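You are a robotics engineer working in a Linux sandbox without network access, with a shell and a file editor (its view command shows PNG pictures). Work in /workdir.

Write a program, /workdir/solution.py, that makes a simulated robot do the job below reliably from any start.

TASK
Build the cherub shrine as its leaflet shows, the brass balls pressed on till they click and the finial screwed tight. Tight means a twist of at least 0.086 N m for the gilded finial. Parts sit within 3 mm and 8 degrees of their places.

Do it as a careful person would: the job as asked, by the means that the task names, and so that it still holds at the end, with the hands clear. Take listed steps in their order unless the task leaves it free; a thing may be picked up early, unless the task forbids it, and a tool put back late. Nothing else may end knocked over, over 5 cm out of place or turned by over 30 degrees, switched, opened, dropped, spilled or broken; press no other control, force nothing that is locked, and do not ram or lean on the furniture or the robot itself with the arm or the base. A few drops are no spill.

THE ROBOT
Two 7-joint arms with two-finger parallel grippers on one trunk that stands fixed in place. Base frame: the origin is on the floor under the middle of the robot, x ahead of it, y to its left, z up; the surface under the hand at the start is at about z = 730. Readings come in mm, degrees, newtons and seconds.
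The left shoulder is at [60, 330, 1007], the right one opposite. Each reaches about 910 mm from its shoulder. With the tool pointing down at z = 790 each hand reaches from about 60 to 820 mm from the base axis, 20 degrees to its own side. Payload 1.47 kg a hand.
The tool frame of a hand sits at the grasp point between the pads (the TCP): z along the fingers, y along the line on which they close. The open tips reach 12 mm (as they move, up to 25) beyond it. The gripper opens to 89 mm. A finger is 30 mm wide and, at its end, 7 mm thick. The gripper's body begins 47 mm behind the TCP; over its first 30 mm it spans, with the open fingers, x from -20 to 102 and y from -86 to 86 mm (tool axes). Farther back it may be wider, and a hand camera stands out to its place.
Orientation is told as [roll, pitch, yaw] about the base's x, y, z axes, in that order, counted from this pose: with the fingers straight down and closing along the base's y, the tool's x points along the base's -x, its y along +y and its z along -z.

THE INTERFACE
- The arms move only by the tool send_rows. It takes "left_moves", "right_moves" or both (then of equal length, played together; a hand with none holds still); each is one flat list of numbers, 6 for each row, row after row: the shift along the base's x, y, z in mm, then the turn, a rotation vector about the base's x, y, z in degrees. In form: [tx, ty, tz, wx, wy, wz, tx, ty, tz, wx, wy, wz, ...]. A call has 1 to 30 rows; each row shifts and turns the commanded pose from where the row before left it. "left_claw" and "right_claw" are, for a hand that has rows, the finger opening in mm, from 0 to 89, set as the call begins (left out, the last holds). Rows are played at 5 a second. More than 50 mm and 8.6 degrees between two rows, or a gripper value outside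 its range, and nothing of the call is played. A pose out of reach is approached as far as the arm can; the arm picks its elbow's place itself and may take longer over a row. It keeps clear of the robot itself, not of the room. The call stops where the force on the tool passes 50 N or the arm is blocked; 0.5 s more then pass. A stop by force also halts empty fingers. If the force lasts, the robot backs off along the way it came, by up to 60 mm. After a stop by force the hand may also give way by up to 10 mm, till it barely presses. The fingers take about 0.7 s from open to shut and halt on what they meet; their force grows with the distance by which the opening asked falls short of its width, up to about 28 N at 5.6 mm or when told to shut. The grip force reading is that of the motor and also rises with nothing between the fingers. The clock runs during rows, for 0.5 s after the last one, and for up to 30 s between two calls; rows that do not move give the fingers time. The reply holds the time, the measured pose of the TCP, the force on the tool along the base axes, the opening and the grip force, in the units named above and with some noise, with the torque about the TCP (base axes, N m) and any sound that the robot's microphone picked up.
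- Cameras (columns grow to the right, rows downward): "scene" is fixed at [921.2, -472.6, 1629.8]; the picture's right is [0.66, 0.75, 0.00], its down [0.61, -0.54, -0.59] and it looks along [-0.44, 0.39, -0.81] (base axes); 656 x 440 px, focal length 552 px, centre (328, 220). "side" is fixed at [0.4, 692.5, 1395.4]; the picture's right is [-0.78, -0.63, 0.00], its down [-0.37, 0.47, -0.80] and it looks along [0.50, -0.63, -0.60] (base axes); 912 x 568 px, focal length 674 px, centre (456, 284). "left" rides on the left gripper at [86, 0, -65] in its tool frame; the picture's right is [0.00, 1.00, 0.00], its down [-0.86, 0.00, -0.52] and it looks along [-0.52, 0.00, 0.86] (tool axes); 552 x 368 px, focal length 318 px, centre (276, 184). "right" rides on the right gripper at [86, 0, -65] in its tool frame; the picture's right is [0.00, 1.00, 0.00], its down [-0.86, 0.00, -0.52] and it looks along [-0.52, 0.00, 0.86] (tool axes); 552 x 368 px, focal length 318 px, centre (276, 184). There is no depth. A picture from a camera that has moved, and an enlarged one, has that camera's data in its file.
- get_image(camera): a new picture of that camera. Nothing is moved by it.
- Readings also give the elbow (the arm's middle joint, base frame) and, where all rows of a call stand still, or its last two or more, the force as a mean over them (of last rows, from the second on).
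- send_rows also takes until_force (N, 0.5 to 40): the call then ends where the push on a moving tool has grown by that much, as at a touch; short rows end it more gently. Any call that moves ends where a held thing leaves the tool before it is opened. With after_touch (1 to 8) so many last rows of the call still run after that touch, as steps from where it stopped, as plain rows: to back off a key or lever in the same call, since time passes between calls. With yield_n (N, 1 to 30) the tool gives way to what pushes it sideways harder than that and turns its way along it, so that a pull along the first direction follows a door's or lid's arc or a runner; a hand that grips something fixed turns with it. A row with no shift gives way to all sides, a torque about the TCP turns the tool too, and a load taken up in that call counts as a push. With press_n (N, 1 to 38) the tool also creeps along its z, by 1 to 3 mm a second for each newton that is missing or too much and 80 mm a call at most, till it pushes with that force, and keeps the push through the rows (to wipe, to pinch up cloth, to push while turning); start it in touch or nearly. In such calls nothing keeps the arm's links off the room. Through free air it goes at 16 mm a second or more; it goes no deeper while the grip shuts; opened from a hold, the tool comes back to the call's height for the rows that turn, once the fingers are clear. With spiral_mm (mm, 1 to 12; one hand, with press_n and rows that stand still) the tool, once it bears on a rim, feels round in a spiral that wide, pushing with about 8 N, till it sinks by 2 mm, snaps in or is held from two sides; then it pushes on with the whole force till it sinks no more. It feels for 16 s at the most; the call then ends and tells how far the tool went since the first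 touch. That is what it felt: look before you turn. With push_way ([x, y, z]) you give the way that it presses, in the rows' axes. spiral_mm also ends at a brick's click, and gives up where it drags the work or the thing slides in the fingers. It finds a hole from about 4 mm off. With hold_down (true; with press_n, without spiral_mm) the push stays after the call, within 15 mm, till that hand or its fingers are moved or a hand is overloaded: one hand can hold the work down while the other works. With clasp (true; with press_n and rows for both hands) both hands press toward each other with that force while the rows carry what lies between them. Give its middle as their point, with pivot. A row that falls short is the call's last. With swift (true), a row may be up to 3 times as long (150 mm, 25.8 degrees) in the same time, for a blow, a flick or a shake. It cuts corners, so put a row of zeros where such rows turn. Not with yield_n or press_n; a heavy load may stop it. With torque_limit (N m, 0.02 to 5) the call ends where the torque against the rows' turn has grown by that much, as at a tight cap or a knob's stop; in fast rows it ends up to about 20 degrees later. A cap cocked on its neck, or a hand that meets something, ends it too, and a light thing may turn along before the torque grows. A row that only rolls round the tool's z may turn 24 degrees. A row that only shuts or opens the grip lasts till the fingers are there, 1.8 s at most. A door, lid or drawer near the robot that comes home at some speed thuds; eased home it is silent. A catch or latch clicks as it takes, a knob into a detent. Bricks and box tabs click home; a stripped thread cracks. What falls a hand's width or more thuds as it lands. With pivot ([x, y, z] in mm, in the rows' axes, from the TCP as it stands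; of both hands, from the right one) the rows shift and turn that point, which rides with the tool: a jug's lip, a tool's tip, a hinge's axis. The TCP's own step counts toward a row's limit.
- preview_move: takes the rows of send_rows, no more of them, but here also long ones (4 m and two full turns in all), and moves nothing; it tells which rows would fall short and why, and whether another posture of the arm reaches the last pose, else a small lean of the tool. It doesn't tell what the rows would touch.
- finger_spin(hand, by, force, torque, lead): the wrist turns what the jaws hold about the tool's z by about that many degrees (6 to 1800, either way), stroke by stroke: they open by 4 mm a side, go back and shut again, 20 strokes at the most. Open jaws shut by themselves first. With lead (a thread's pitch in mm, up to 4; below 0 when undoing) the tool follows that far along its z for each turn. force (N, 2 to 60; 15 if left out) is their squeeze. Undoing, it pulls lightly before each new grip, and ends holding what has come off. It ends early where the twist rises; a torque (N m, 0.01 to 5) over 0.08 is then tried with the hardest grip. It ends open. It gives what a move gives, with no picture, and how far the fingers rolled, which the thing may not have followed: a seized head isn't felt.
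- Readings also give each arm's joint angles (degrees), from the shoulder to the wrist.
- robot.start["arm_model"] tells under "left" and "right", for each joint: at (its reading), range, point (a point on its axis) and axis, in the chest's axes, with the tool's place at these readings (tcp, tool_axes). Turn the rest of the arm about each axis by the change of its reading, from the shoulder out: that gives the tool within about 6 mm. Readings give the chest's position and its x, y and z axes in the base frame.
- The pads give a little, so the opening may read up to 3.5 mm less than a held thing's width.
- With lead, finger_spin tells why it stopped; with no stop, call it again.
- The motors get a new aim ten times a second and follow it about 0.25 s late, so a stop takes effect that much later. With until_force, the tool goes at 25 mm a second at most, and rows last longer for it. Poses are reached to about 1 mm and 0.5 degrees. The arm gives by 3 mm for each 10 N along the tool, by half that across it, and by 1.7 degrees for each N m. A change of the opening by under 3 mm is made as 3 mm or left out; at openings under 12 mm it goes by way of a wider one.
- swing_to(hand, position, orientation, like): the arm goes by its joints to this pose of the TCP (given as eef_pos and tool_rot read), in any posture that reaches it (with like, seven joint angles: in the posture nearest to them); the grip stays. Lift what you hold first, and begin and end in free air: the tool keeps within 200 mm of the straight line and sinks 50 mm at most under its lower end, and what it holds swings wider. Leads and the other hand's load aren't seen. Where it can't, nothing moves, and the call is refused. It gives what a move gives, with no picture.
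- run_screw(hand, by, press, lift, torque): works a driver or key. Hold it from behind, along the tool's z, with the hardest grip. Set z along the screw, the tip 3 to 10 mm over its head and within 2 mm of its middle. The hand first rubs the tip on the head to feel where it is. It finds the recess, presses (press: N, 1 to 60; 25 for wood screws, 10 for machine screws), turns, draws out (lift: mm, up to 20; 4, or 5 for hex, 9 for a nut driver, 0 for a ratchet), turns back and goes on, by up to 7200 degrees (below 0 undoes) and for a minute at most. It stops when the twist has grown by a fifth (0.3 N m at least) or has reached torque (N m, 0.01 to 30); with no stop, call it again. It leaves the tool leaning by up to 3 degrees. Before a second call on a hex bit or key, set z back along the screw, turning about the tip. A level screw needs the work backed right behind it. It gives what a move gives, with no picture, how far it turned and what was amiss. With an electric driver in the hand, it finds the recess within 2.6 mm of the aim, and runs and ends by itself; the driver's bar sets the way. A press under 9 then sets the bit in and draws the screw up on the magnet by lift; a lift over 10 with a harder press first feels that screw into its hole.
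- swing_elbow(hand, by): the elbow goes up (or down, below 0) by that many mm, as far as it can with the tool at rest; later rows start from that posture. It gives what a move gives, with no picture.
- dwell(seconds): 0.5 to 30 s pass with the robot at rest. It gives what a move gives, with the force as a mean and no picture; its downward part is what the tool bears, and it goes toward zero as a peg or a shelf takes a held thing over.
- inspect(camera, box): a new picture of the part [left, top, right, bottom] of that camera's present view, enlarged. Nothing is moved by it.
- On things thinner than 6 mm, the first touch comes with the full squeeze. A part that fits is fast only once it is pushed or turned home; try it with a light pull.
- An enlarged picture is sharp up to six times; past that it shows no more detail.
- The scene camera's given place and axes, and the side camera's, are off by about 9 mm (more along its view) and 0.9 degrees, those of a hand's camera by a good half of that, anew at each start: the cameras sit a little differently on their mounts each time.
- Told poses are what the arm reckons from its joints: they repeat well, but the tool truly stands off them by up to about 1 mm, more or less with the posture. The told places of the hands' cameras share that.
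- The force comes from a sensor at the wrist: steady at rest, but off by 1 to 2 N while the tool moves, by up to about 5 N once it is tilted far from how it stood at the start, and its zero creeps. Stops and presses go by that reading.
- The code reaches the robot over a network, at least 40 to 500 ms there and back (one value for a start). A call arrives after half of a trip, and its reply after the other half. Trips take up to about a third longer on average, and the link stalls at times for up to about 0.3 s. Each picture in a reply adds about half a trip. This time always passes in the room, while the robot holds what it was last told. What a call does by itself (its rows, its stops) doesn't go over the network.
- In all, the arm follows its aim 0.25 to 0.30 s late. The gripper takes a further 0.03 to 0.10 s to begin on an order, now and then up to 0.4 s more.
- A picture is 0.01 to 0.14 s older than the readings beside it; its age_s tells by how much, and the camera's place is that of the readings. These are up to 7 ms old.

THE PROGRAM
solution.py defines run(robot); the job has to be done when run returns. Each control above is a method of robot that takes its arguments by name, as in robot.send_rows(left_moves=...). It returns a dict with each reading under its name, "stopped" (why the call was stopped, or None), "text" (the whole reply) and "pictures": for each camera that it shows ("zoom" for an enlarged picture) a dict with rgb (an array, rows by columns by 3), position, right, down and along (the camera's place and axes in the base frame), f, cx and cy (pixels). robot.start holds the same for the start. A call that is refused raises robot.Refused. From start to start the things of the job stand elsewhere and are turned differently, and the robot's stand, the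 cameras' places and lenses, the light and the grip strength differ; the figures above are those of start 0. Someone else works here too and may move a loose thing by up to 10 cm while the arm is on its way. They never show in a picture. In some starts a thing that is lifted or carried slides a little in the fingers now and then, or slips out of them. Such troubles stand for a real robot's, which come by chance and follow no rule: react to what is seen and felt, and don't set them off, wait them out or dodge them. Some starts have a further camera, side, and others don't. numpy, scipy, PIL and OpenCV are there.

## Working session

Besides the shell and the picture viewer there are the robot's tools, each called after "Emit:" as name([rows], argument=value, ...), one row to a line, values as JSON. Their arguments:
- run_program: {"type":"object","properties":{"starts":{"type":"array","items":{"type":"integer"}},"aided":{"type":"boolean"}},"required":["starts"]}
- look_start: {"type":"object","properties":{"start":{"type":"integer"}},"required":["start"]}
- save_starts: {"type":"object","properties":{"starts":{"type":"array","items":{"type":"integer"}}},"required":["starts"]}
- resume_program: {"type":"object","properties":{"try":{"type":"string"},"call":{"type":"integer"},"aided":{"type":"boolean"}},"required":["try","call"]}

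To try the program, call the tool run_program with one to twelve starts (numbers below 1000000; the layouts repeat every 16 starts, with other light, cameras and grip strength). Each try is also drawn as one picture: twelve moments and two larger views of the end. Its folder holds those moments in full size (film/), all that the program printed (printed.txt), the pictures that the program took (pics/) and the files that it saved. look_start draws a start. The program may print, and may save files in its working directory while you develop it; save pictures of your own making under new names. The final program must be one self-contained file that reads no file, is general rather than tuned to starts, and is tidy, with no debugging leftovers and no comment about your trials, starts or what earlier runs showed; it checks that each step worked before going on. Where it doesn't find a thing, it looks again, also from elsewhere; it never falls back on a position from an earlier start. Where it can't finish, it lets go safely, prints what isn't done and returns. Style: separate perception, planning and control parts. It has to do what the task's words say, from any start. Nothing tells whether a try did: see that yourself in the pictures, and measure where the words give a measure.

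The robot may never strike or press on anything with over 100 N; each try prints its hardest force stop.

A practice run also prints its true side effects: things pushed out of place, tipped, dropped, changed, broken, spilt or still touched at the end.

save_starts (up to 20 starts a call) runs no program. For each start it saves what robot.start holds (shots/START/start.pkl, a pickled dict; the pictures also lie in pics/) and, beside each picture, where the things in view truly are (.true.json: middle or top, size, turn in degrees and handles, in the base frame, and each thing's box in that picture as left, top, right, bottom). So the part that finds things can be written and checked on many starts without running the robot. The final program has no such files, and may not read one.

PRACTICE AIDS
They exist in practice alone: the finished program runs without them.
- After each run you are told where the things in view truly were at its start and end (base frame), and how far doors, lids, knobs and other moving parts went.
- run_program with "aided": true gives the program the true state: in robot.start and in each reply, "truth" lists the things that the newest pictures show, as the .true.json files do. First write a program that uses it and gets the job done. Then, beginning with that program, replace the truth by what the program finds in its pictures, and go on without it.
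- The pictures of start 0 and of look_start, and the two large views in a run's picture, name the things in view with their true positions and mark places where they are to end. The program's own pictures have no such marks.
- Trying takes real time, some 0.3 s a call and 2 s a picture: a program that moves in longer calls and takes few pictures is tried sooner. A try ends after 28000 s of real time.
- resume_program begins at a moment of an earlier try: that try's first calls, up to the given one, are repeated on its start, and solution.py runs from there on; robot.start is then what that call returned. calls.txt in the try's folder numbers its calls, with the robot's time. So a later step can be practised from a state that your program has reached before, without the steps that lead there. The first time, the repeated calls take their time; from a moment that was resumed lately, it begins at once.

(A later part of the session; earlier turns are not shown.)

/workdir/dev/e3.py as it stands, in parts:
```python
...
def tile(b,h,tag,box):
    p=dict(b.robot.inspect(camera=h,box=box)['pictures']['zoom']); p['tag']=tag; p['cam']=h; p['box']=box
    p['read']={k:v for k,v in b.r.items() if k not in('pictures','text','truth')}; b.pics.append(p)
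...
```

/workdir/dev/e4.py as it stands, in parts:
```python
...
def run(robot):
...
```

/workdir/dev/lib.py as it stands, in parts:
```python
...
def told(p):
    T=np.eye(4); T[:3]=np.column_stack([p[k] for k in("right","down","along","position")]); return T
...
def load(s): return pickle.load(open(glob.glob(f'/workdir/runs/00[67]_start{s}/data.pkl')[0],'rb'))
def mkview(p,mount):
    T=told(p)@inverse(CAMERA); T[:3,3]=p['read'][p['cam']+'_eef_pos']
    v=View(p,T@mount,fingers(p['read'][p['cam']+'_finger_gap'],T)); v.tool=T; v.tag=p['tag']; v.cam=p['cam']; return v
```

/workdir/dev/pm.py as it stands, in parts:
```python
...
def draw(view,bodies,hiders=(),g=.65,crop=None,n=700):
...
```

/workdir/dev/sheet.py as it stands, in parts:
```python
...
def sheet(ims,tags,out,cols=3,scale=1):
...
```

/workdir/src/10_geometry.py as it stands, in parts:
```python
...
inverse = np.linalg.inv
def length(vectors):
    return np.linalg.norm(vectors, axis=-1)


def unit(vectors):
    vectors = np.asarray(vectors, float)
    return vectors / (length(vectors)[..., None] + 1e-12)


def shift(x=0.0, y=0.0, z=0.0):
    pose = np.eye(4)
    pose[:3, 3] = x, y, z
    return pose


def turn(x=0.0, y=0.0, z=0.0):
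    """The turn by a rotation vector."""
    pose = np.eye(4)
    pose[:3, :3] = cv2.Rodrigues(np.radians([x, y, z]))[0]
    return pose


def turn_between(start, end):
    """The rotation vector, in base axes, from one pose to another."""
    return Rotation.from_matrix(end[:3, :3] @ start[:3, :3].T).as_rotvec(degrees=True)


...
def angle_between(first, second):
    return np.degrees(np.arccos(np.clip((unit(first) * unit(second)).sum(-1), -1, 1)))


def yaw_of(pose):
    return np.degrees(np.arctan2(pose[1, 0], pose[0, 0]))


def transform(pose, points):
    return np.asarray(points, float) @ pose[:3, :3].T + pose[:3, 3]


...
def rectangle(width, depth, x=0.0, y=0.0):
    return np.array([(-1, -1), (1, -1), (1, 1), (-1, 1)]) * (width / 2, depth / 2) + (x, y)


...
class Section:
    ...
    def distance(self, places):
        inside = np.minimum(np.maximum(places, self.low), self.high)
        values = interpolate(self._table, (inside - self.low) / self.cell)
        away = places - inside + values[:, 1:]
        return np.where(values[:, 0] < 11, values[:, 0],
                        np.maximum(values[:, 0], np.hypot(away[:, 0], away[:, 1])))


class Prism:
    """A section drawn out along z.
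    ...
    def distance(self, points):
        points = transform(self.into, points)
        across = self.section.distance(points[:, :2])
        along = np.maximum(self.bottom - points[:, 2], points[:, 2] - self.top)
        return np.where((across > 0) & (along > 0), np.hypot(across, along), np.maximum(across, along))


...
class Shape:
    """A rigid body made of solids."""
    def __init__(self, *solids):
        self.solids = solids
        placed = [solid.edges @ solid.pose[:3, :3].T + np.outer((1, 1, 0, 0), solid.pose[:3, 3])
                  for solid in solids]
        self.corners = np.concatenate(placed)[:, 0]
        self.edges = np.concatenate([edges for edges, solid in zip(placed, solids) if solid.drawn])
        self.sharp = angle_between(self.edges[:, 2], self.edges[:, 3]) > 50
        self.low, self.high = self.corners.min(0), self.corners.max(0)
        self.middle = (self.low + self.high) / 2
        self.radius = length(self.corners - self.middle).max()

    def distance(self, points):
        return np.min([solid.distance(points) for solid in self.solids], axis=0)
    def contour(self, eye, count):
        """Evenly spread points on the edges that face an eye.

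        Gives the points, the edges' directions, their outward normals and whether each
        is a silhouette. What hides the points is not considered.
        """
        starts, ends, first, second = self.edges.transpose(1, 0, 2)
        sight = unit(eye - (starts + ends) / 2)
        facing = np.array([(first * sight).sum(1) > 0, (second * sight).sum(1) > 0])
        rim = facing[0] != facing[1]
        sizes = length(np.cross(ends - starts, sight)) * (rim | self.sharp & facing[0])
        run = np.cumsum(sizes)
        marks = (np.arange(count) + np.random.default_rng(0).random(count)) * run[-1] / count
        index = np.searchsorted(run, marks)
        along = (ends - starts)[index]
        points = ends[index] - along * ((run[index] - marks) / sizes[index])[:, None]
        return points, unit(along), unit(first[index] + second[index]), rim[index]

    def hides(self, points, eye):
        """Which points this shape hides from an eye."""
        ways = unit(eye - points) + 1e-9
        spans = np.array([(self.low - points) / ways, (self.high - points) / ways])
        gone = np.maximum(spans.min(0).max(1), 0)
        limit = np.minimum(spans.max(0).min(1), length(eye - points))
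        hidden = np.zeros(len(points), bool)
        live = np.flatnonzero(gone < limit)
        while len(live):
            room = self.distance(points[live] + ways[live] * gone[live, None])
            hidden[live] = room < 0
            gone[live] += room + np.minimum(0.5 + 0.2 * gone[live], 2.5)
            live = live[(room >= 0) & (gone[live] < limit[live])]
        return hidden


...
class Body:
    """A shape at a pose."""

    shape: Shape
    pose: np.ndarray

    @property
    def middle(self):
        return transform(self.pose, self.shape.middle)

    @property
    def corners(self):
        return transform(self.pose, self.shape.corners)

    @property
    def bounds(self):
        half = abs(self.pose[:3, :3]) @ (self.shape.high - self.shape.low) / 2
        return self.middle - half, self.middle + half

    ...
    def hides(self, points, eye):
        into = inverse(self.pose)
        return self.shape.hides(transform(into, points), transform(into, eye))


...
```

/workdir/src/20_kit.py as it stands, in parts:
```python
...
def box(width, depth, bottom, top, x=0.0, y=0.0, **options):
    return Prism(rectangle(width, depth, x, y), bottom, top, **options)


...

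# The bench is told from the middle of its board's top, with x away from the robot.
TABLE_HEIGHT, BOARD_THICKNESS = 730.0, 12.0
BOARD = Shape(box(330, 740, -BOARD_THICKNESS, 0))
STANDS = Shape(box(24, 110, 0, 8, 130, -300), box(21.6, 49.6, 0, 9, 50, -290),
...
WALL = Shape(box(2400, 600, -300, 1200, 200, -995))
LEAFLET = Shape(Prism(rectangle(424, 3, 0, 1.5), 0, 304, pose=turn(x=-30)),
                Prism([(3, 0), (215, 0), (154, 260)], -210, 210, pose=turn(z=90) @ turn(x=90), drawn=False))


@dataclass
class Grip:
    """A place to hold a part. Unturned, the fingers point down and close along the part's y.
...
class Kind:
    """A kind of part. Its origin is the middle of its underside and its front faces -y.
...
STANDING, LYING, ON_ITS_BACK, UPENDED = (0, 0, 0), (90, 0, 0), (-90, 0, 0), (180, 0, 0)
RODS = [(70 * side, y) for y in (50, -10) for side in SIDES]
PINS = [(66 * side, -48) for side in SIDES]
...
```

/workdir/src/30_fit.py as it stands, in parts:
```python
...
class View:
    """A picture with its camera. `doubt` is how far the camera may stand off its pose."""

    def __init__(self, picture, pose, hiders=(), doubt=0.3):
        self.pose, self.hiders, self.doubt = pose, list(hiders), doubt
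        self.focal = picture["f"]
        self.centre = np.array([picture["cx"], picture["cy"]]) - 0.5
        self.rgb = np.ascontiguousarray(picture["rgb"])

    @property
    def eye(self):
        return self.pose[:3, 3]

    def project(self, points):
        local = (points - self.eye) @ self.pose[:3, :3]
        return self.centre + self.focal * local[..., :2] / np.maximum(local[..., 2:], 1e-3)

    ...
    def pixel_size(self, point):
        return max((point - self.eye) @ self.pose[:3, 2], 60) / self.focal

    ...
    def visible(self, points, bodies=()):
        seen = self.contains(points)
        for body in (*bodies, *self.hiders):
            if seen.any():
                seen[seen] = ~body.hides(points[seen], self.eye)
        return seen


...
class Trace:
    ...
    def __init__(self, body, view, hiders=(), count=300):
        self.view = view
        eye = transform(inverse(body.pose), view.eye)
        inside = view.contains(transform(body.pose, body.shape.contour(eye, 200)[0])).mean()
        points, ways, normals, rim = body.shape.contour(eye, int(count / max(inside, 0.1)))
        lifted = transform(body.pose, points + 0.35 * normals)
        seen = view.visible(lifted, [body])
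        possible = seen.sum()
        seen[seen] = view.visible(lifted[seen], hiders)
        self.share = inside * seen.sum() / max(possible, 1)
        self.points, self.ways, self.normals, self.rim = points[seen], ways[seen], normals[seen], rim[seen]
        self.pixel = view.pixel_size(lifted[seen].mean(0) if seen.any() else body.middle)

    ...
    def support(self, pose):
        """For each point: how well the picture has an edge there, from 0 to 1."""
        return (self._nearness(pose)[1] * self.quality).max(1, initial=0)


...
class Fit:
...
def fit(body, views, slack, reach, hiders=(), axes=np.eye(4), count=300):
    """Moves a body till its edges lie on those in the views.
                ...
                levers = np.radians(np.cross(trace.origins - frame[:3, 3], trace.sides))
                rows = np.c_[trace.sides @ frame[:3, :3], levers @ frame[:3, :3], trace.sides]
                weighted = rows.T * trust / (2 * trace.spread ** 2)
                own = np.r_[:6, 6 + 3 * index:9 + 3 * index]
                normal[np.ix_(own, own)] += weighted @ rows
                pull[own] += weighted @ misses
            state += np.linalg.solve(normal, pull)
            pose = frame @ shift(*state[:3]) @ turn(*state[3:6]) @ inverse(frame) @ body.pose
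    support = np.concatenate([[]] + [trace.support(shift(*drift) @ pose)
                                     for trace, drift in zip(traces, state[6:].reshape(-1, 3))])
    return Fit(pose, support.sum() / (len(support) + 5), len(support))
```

View /tmp/s.png

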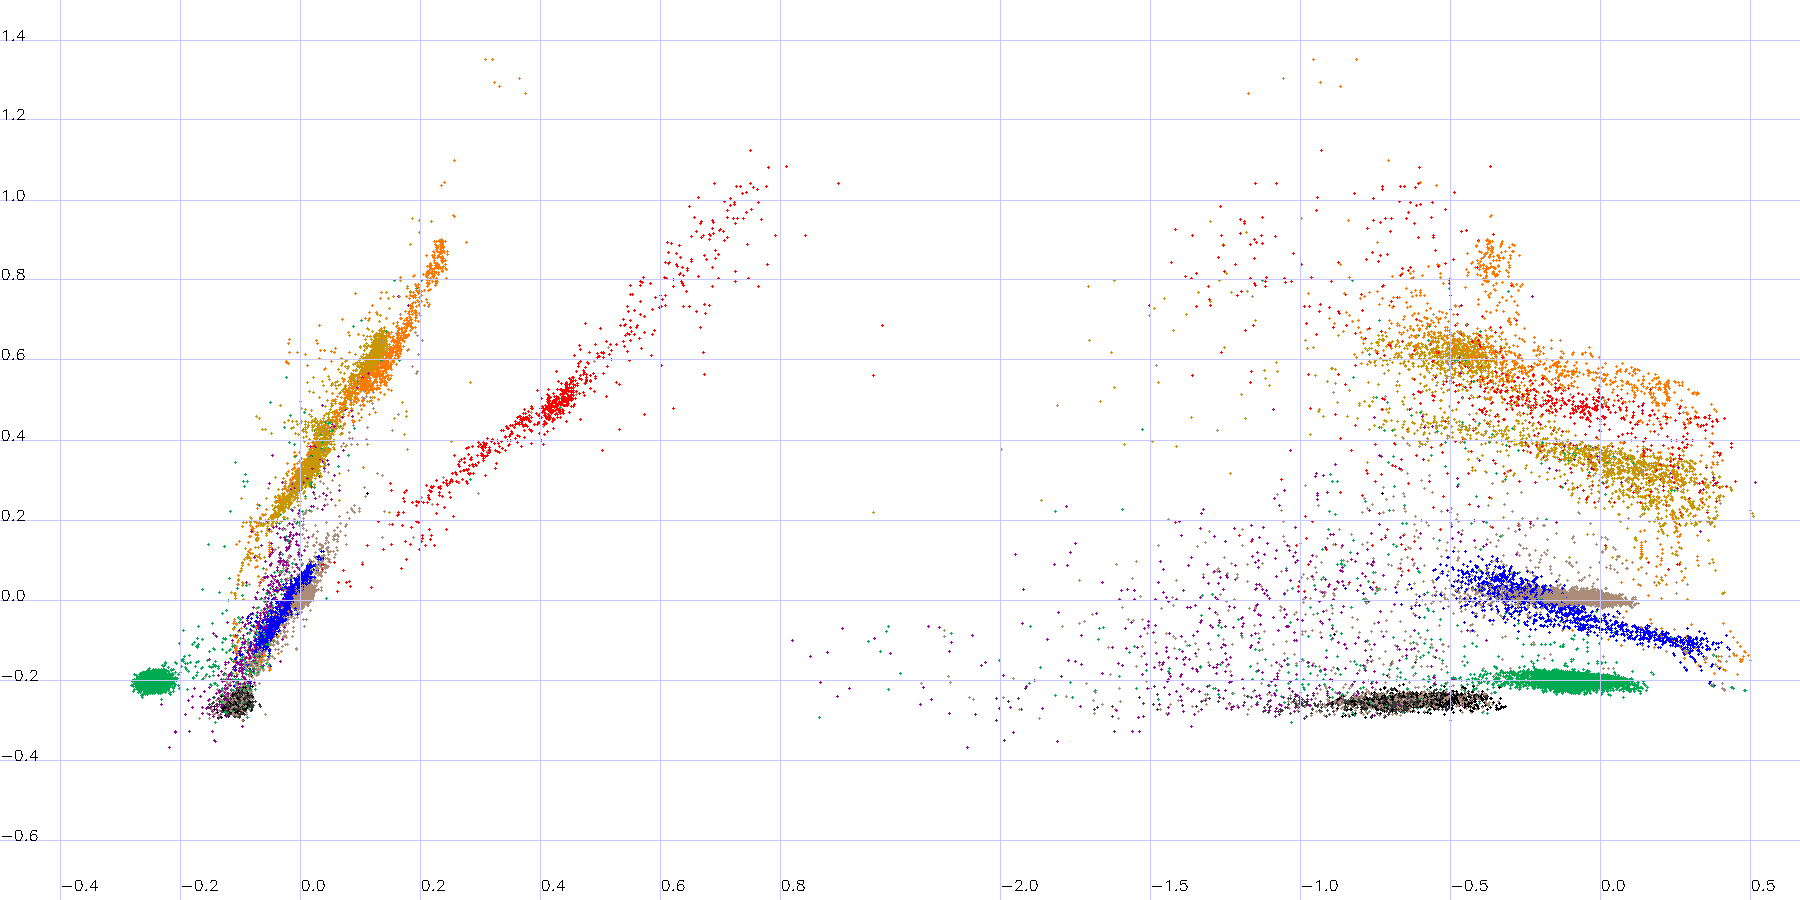

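```bash
cd /workdir; python3 - <<'E'
p='/workdir/src/10_geometry.py'; s=open(p).read()
s=s.replace('''        Gives the points, the edges' directions, their outward normals and whether each
        is a silhouette. What hides the points is not considered.''','''        Gives the points, the edges' directions, their outward normals and the points'
        spacing. What hides the points is not considered.''').replace("unit(first[index] + second[index]), rim[index]","unit(first[index] + second[index]), run[-1] / count")
s=s.replace('''        self.radius = length(self.corners - self.middle).max()
''','''        self.radius = length(self.corners - self.middle).max()
        self.hulls = [edges[:, 0] for edges in placed]
''')
s=s.replace('''    def hides(self, points, eye):
        into = inverse(self.pose)
''','''    def hides(self, points, eye):
        if not (length(np.cross(unit(points - eye), self.middle - eye)) < self.shape.radius).any():
            return np.zeros(len(points), bool)
        into = inverse(self.pose)
''')
open(p,'w').write(s)
p='/workdir/src/30_fit.py'; s=open(p).read()
s=s.replace("points, ways, normals, rim = body","points, ways, normals, self.spacing = body").replace("self.points, self.ways, self.normals, self.rim = points[seen], ways[seen], normals[seen], rim[seen]","self.points, self.ways = points[seen], ways[seen]")
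s=s.replace('''        possible = seen.sum()
''','').replace('''        self.share = inside * seen.sum() / max(possible, 1)
''','').replace('''        seen = view.visible(lifted, [body])
        seen[seen] = view.visible(lifted[seen], hiders)
''','''        seen = view.visible(lifted, [body, *hiders])
''')
s=s.replace('''    pose: np.ndarray
    support: float
    count: int
''','''    """A fitted pose, the share of its edges that the pictures bear out, and their length."""

    pose: np.ndarray
    support: float
    extent: float

    @property
    def evidence(self):
        return (self.support - 0.35) * self.extent
''')
a=s.index("    support = np.concatenate([[]]")
s=s[:a]+'''    extent = sum(len(trace.points) * trace.spacing for trace in traces)
    borne = sum(trace.support(shift(*drift) @ pose).sum() * trace.spacing
                for trace, drift in zip(traces, state[6:].reshape(-1, 3)))
    return Fit(pose, borne / (extent + 2), extent)
'''
s=s.replace('''    """A picture with its camera. `doubt` is how far the camera may stand off its pose."""

    def __init__(self, picture, pose, hiders=(), doubt=0.3):
        self.pose, self.hiders, self.doubt = pose, list(hiders), doubt''','''    """A picture with its camera.

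    `doubt` is how far the camera may stand off its pose, and `cast` is the hue in which
    it shows the board.
    """

    def __init__(self, picture, pose, hiders=(), doubt=0.3, cast=(0, 0)):
        self.pose, self.hiders, self.doubt, self.cast = pose, list(hiders), doubt, cast''')
open(p,'w').write(s)
p='/workdir/src/20_kit.py'; s=open(p).read()
a=s.index("# The bench is told"); b=s.index("@dataclass\nclass Grip")
bench=s[a:b]; s=s[:a]+s[b:]
bench=bench.replace('BOARD = Shape(box(330, 740, -BOARD_THICKNESS, 0))','BOARD = Kind("board", "board", Shape(box(330, 740, -BOARD_THICKNESS, 0)))').replace('''LEAFLET = Shape(Prism(rectangle(424, 3, 0, 1.5), 0, 304, pose=turn(x=-30)),
                Prism([(3, 0), (215, 0), (154, 260)], -210, 210, pose=turn(z=90) @ turn(x=90), drawn=False))

''','''LEAFLET = Kind("leaflet", "print", Shape(
    Prism(rectangle(424, 3, 0, 1.5), 1.7, 304, pose=turn(x=-30)),
    Prism([(3, 0), (152, 0), (152, 258)], -210, 210, pose=turn(z=90) @ turn(x=90), drawn=False)))
''')
s=s.replace("RODS = [","\n"+bench+"RODS = [")
open(p,'w').write(s)
E
cat > src/35_find.py <<'E'
# ---------------------------------------------------------------------------
# Perception: finding things by their colour and outline
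# ---------------------------------------------------------------------------

TABLE_HUE = np.array([-0.245, -0.2])
COLOURS = ("table", "board", "brass", "red", "white", "dark", "print")


def hues_of(view):
    """How red, how yellow and how bright each pixel is, as logarithms."""
    red, green, blue = cv2.split(np.log(cv2.GaussianBlur(view.rgb.astype(np.float32), (0, 0), 1) + 8))
    return red - green, (red + green) / 2 - blue, np.maximum(red, green)


def colour_cast(view):
    """The board's hue in a picture that shows much of it and of the table."""
    bins = np.linspace(-0.6, 0.8, 141)
    counts = ndimage.gaussian_filter(np.histogram2d(*map(np.ravel, hues_of(view)[:2]), bins)[0], 1.5)
    paired = counts * ndimage.shift(counts, -100 * TABLE_HUE, order=1)
    return bins[list(np.unravel_index(paired.argmax(), paired.shape))] + 0.005


@lru_cache(maxsize=64)
def colours_of(view):
    """For each pixel, one bit for each of the COLOURS that it has."""
    red, yellow, bright = hues_of(view)
    red, yellow = red - view.cast[0], yellow - view.cast[1]
    green, tan = red < -0.18, np.hypot(red, yellow) < 0.05
    ground = (bright + 0.2 * green)[green | tan]
    bright = bright - (np.percentile(ground[::9], 70) if len(ground) > 5000 else np.percentile(bright, 97))
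    table, board = green & (bright > -1), tan & (bright > -0.7)
    cog = (red > 0.12) & (red > 0.55 * yellow)
    brass = (yellow > 0.15 - 0.2 * np.minimum(bright, 0)) & ~cog
    white = (yellow < -0.045) & (bright > -0.25) & ~green
    dark = ((bright < -0.65) | (yellow < -0.17) & (bright < -0.25)) & ~(table | brass | cog)
    masks = (table, board, brass, cog, white, dark, ~(table | board))
    return sum(mask.astype(np.uint8) << bit for bit, mask in enumerate(masks))


class Carving:
    """For the points of a grid over the table: in what share of the views each has a colour.

    Views in which a known body covers the point are left out.
    """

    def __init__(self, views, bodies, low, high, cell):
        self.views, self.low, self.cell = views, np.array(low, float), cell
        self.size = tuple(int(cells) + 1 for cells in (high - self.low) / cell)
        self.grid = self.low + cell * np.dstack(np.meshgrid(*map(np.arange, self.size)))
        self._images = [cv2.merge([colours_of(view), self._cover(view, bodies)]) for view in views]
        self._layers = {}

    @staticmethod
    def _cover(view, bodies):
        """For each pixel, up to which height over the table a known body hides things."""
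        cover = np.zeros(view.rgb.shape[:2], np.uint8)
        hulls = [transform(body.pose, hull) for body in (*bodies, *view.hiders) for hull in body.shape.hulls]
        for hull in sorted(hulls, key=lambda hull: hull[:, 2].max()):
            outline = cv2.convexHull(np.clip(view.project(hull), -9000, 9000).astype(np.int32))
            height = float(np.clip(hull[:, 2].max() - TABLE_HEIGHT, 0, 255))
            cv2.fillConvexPoly(cover, outline, height)
            cv2.polylines(cover, [outline], True, height, 4)
        return cover

    def layer(self, colour, z):
        height = round((z - TABLE_HEIGHT) / (1.5 * self.cell)) * 1.5 * self.cell
        if (colour, height) not in self._layers:
            hits, seen = np.zeros((2, *self.size[::-1]), np.uint8)
            plane = np.array([(self.cell, 0, self.low[0]), (0, self.cell, self.low[1]),
                              (0, 0, TABLE_HEIGHT + height), (0, 0, 1)])
            for view, image in zip(self.views, self._images):
                lens = np.c_[view.focal * np.eye(3, 2), (*view.centre, 1)]
                colours, cover = cv2.split(cv2.warpPerspective(
                    image, lens @ inverse(view.pose)[:3] @ plane, self.size,
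                    flags=cv2.INTER_NEAREST | cv2.WARP_INVERSE_MAP, borderValue=(0, 255)))
                free = cover <= int(np.clip(height - 2, 0, 254))
                seen += free
                hits += free & (colours >> COLOURS.index(colour))
            self._layers[colour, height] = hits / (seen + np.float32(0.2))
        return self._layers[colour, height]

    def share(self, colour, places, offsets):
        """For each place, the mean share of a colour at offsets from it (their z is absolute)."""
        cells = np.rint((places + offsets[:, None, :2] - self.low) / self.cell).astype(int)
        cells = np.clip(cells, 0, np.subtract(self.size, 1)) @ (1, self.size[0])
        return np.mean([self.layer(colour, z).take(row) for z, row in zip(offsets[:, 2], cells)], axis=0)


def resting(kind, rest):
    """The pose of a part that rests on the plane z = 0, its middle over the origin."""
    body = Body(kind.shape, turn(*rest))
    return shift(*-body.middle[:2], -body.corners[:, 2].min()) @ body.pose


@lru_cache(maxsize=None)
def template(kind, rest):
    """Points on top of a resting part, and points in the air just beside it."""
    body = Body(kind.shape, resting(kind, rest))
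    high = body.bounds[1]
    step = np.sqrt(high[0] * high[1]) / 5
    places = np.dstack(np.meshgrid(*[np.arange(-count, count + 1) * step for count in high[:2] // step + 3]))
    heights = np.arange(0.5, high[2])
    points = np.c_[np.repeat(places.reshape(-1, 2), len(heights), 0), np.tile(heights, places.size // 2)]
    tops = ((body.distance(points) < 0).reshape(*places.shape[:2], -1) * heights).max(-1)
    away, nearest = ndimage.distance_transform_edt(tops == 0, return_indices=True)
    points = np.dstack([places, tops[tuple(nearest)]])
    return points[away == 0], points[(away > 0) & (away < 2)]


def distance_to(bodies, points):
    return np.min([body.distance(points, 30) for body in bodies], axis=0, initial=np.inf)


def proposals(carving, kind, levels, allowed, yaws=range(0, 360, 15)):
    """Poses at which a part would account for the colours seen, with scores up to 1.

    `allowed` tells for points on a level whether the part could rest there.
    """
    found = []
    for rest, level in itertools.product(kind.rests, levels):
        on, beside = template(kind, rest)
        seeds = cv2.dilate(carving.layer(kind.colour, level + np.median(on[:, 2])), None) > 0.45
        places = carving.grid[seeds]
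        places = places[allowed(np.c_[places, np.full(len(places), level)])]
        if not len(places):
            continue
        for yaw in [0] if kind.round and rest in (STANDING, UPENDED) else yaws:
            pose = shift(z=level) @ turn(z=yaw)
            scores = (carving.share(kind.colour, places, transform(pose, on))
                      - 0.8 * carving.share(kind.colour, places, transform(pose, beside)))
            while scores.max() > 0.25:
                place = places[scores.argmax()]
                found.append((scores.max(), Thing(kind.shape, shift(*place) @ pose @ resting(kind, rest), kind)))
                scores[length(places - place) < kind.shape.radius] = 0
    return found


@dataclass(eq=False)
class Thing(Body):
    """A body of a known kind."""

    kind: Kind

    def at(self, pose):
        return replace(self, pose=pose)

    def angle_to(self, pose):
        """By how much it is turned from a pose, as far as that can be told."""
        if not self.kind.round:
            return length(turn_between(self.pose, pose))
        angle = angle_between(self.pose[:3, 2], pose[:3, 2])
        return min(angle, 180 - angle) if self.kind.reversible else angle


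def best_views(body, views, hiders, count):
    """The views that show most of a body, from different places."""
    points = body.corners[::len(body.shape.corners) // 40 + 1]
    points = body.middle + 0.8 * (points - body.middle)
    shares = [view.visible(points, hiders).mean() for view in views]
    ranked = sorted(zip(shares, views), key=lambda pair: -pair[0] ** 2 / pair[1].pixel_size(body.middle))
    return [view for share, view in ranked if share > 0.25][:count]


def recognise(guesses, views, hiders, reach):
    """Fits each guess and gives the one that the edges bear out best, with its fit."""
    def fitted(thing, reach, views):
        swivel = np.degrees(reach / thing.shape.radius)
        lean = 0 if abs(thing.pose[2, 2]) > 0.999 else swivel / 2
        result = fit(thing, views, [reach, reach, 0.3, lean, lean, swivel], reach, hiders, count=160)
        return thing.at(result.pose), result

    rough = sorted((fitted(guess, reach, views) for guess in guesses), key=lambda pair: -pair[1].evidence)
    return max((fitted(thing, reach / 2, views) for thing, _ in rough[:2]), key=lambda pair: pair[1].evidence)


def find(proposed, views, bodies, reach, most=np.inf):
    """Tries proposals against the pictures' edges, the likeliest first, and gives the things found."""
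    proposed = sorted(proposed, key=lambda pair: -pair[0])
    things = []
    while proposed and len(things) < most:
        top, first = proposed[0]
        here = [length((thing.middle - first.middle)[:2]) < 0.7 * first.shape.radius for _, thing in proposed]
        guesses = []
        for score, thing in itertools.compress(proposed, here):
            like = [guess for guess in guesses if guess.kind is thing.kind]
            if score > 0.7 * top and len(like) < 4 and all(guess.angle_to(thing.pose) > 50 for guess in like):
                guesses.append(thing)
        proposed = [pair for pair, near in zip(proposed, here) if not near]
        hiders = [*bodies, *things]
        shown = best_views(first, views, hiders, 3 if first.shape.radius < 60 else 6)
        thing, result = recognise(guesses, shown, hiders, reach)
        DEBUG.append((top, thing, result, len(guesses), shown))
        if result.support > 0.4 and distance_to(things, thing.middle[None]) > 4:
            things.append(thing)
    return things
DEBUG=[]
E
cd dev; python3 - <<'E'
s=open('lib.py').read()
s+='''
def survey_data(s):
    M=pickle.load(open('/workdir/dev/mounts.pkl','rb')); D=load(s); V=[mkview(p,M[s,p['cam']]) for p in D['pics']]
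    cast={v.cam:colour_cast(v) for v in V if v.tag=='over'}
    for v in V: v.cast=cast[v.cam]; v.doubt=.6
    return D,V
'''
open('lib.py','w').write(s)
E
cat > /tmp/b.py <<'E'
from lib import *
from pm import draw
ims=[];tags=[]
for s in range(16,32):
    D,V=survey_data(s); t0=time.time()
    over=[v for v in V if v.tag=='over']; sv=[v for v in V if v.tag[:2]=='sv']
    anyw=lambda p:np.ones(len(p),bool)
    c=Carving(over,[],(100,-800),(1200,800),10)
    board=find(proposals(c,BOARD,[730],anyw,range(-20,21,4)),over,[],8,1)[0]; t1=time.time(); d1=DEBUG[-1]
    c=Carving(over+sv,[],(500,-700),(1300,700),8)
    leaf=find(proposals(c,LEAFLET,[730],lambda p:(abs(transform(inverse(board.pose),p)-(340,0,0))<(110,300,99)).all(1),range(-120,-59,4)),over+sv,[],6,1); d2=DEBUG[-1]
    pan=[t for t in D['truth'] if 'panel' in t['name']][0]
    print(s,transform(inverse(board.pose),pan['centre']),'%.2f %.2f'%(d1[0],d1[2].support),'leaf',(inverse(board.pose)@d2[1].pose)[:3,3],'%.1f %.2f %.2f'%(yaw_of(d2[1].pose),d2[0],d2[2].support),'%.1f %.1f'%(t1-t0,time.time()-t1))
    ims.append(draw(over[0],[board]+leaf)); tags.append(s)
sheet(ims,tags,'/tmp/s.png',4,.8)
E
time python3 - < /tmp/b.py
```

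```text
16 [ 125.78 -299.36   65.23] 0.60 0.69 leaf [164.38 -15.05  -9.77] -90.8 0.52 0.44 0.2 0.4Traceback (most recent call last):
  File "<stdin>", line 9, in <module>
IndexError: list index out of range

real	0m1.128s
user	0m1.314s
sys	0m0.128s
```

View /tmp/s.png

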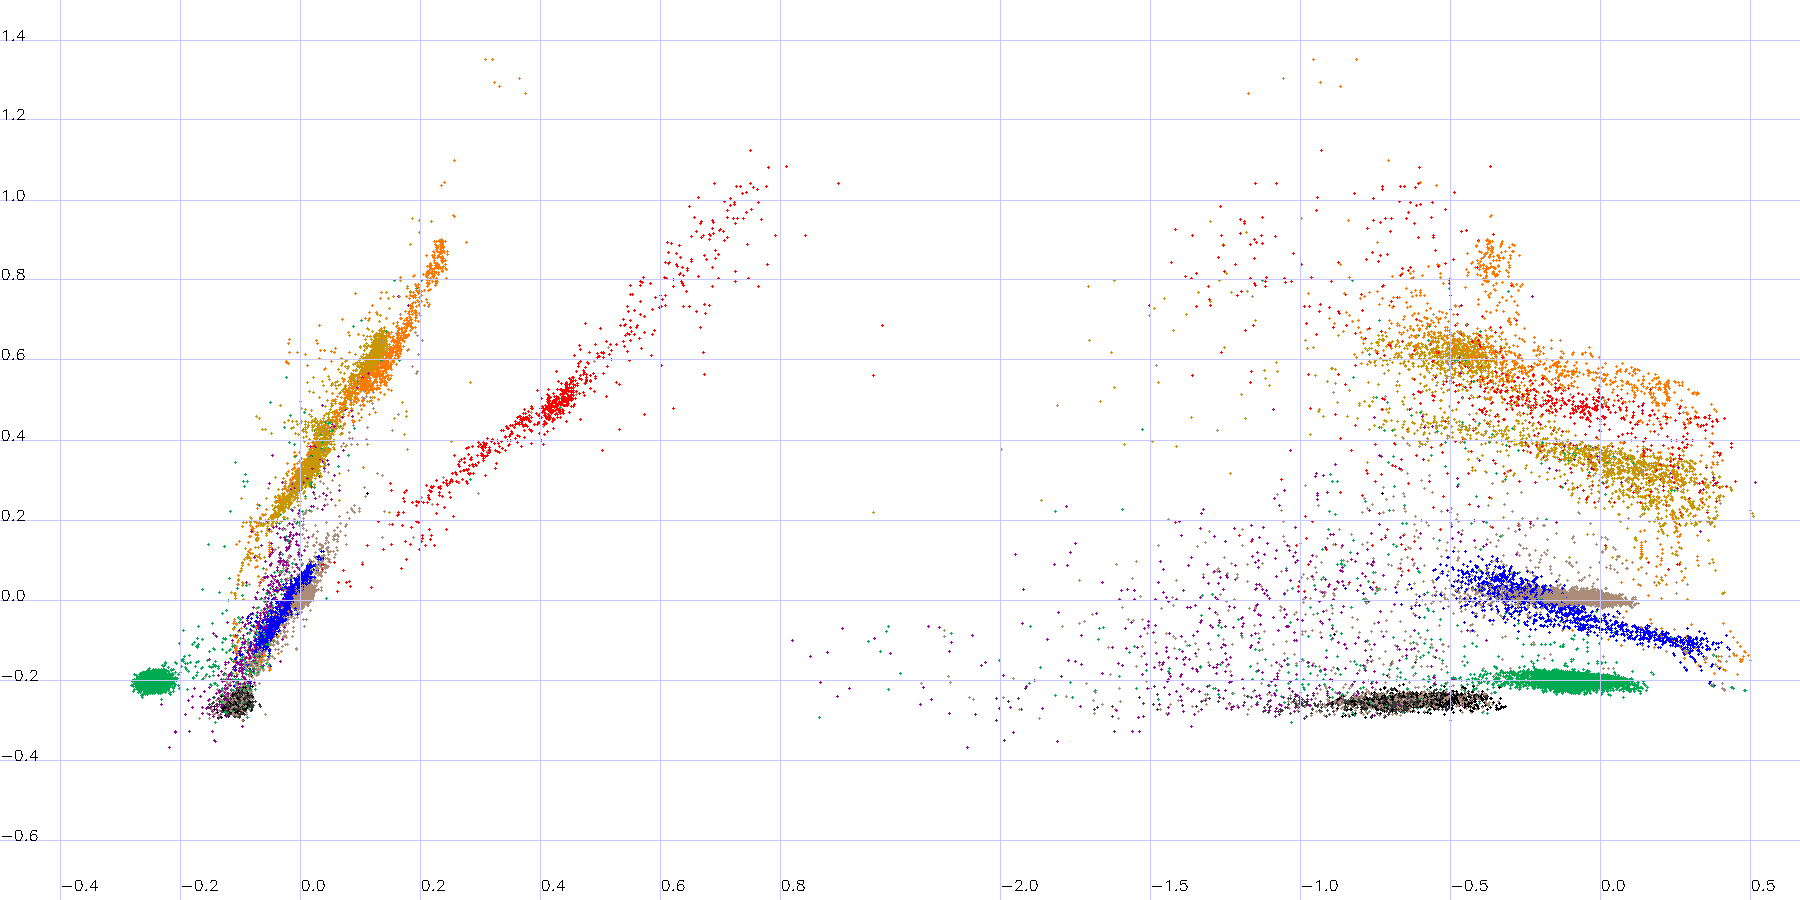

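```bash
cd /workdir; ls; ls src dev runs; wc -l src/*.py
```

```text
dev
pics
runs
shots
solution.py
src
start0
dev:
C0.pkl
C1.pkl
ba.py
ba0.py
base.py
cal0.pkl
e1.py
e2.py
e3.py
e4.py
lib.py
mounts.pkl
pm.py
sheet.py
sv0.pkl
sv1.pkl
sv10.pkl
sv11.pkl
sv2.pkl
sv3.pkl
sv4.pkl
sv5.pkl

runs:
002_start0
003_start0
004_start0
005_start0
005_start1
005_start10
005_start11
005_start2
005_start3
005_start4
005_start5
006_start16
006_start19
006_start20
006_start24
007_start17
007_start18
007_start21
007_start22
007_start23
007_start25
007_start26
007_start27
007_start28
007_start29
007_start30
007_start31

src:
00_head.py
10_geometry.py
20_kit.py
30_fit.py
35_find.py
50_arm.py
   12 src/00_head.py
  266 src/10_geometry.py
  192 src/20_kit.py
  158 src/30_fit.py
  196 src/35_find.py
  103 src/50_arm.py
  927 total
```

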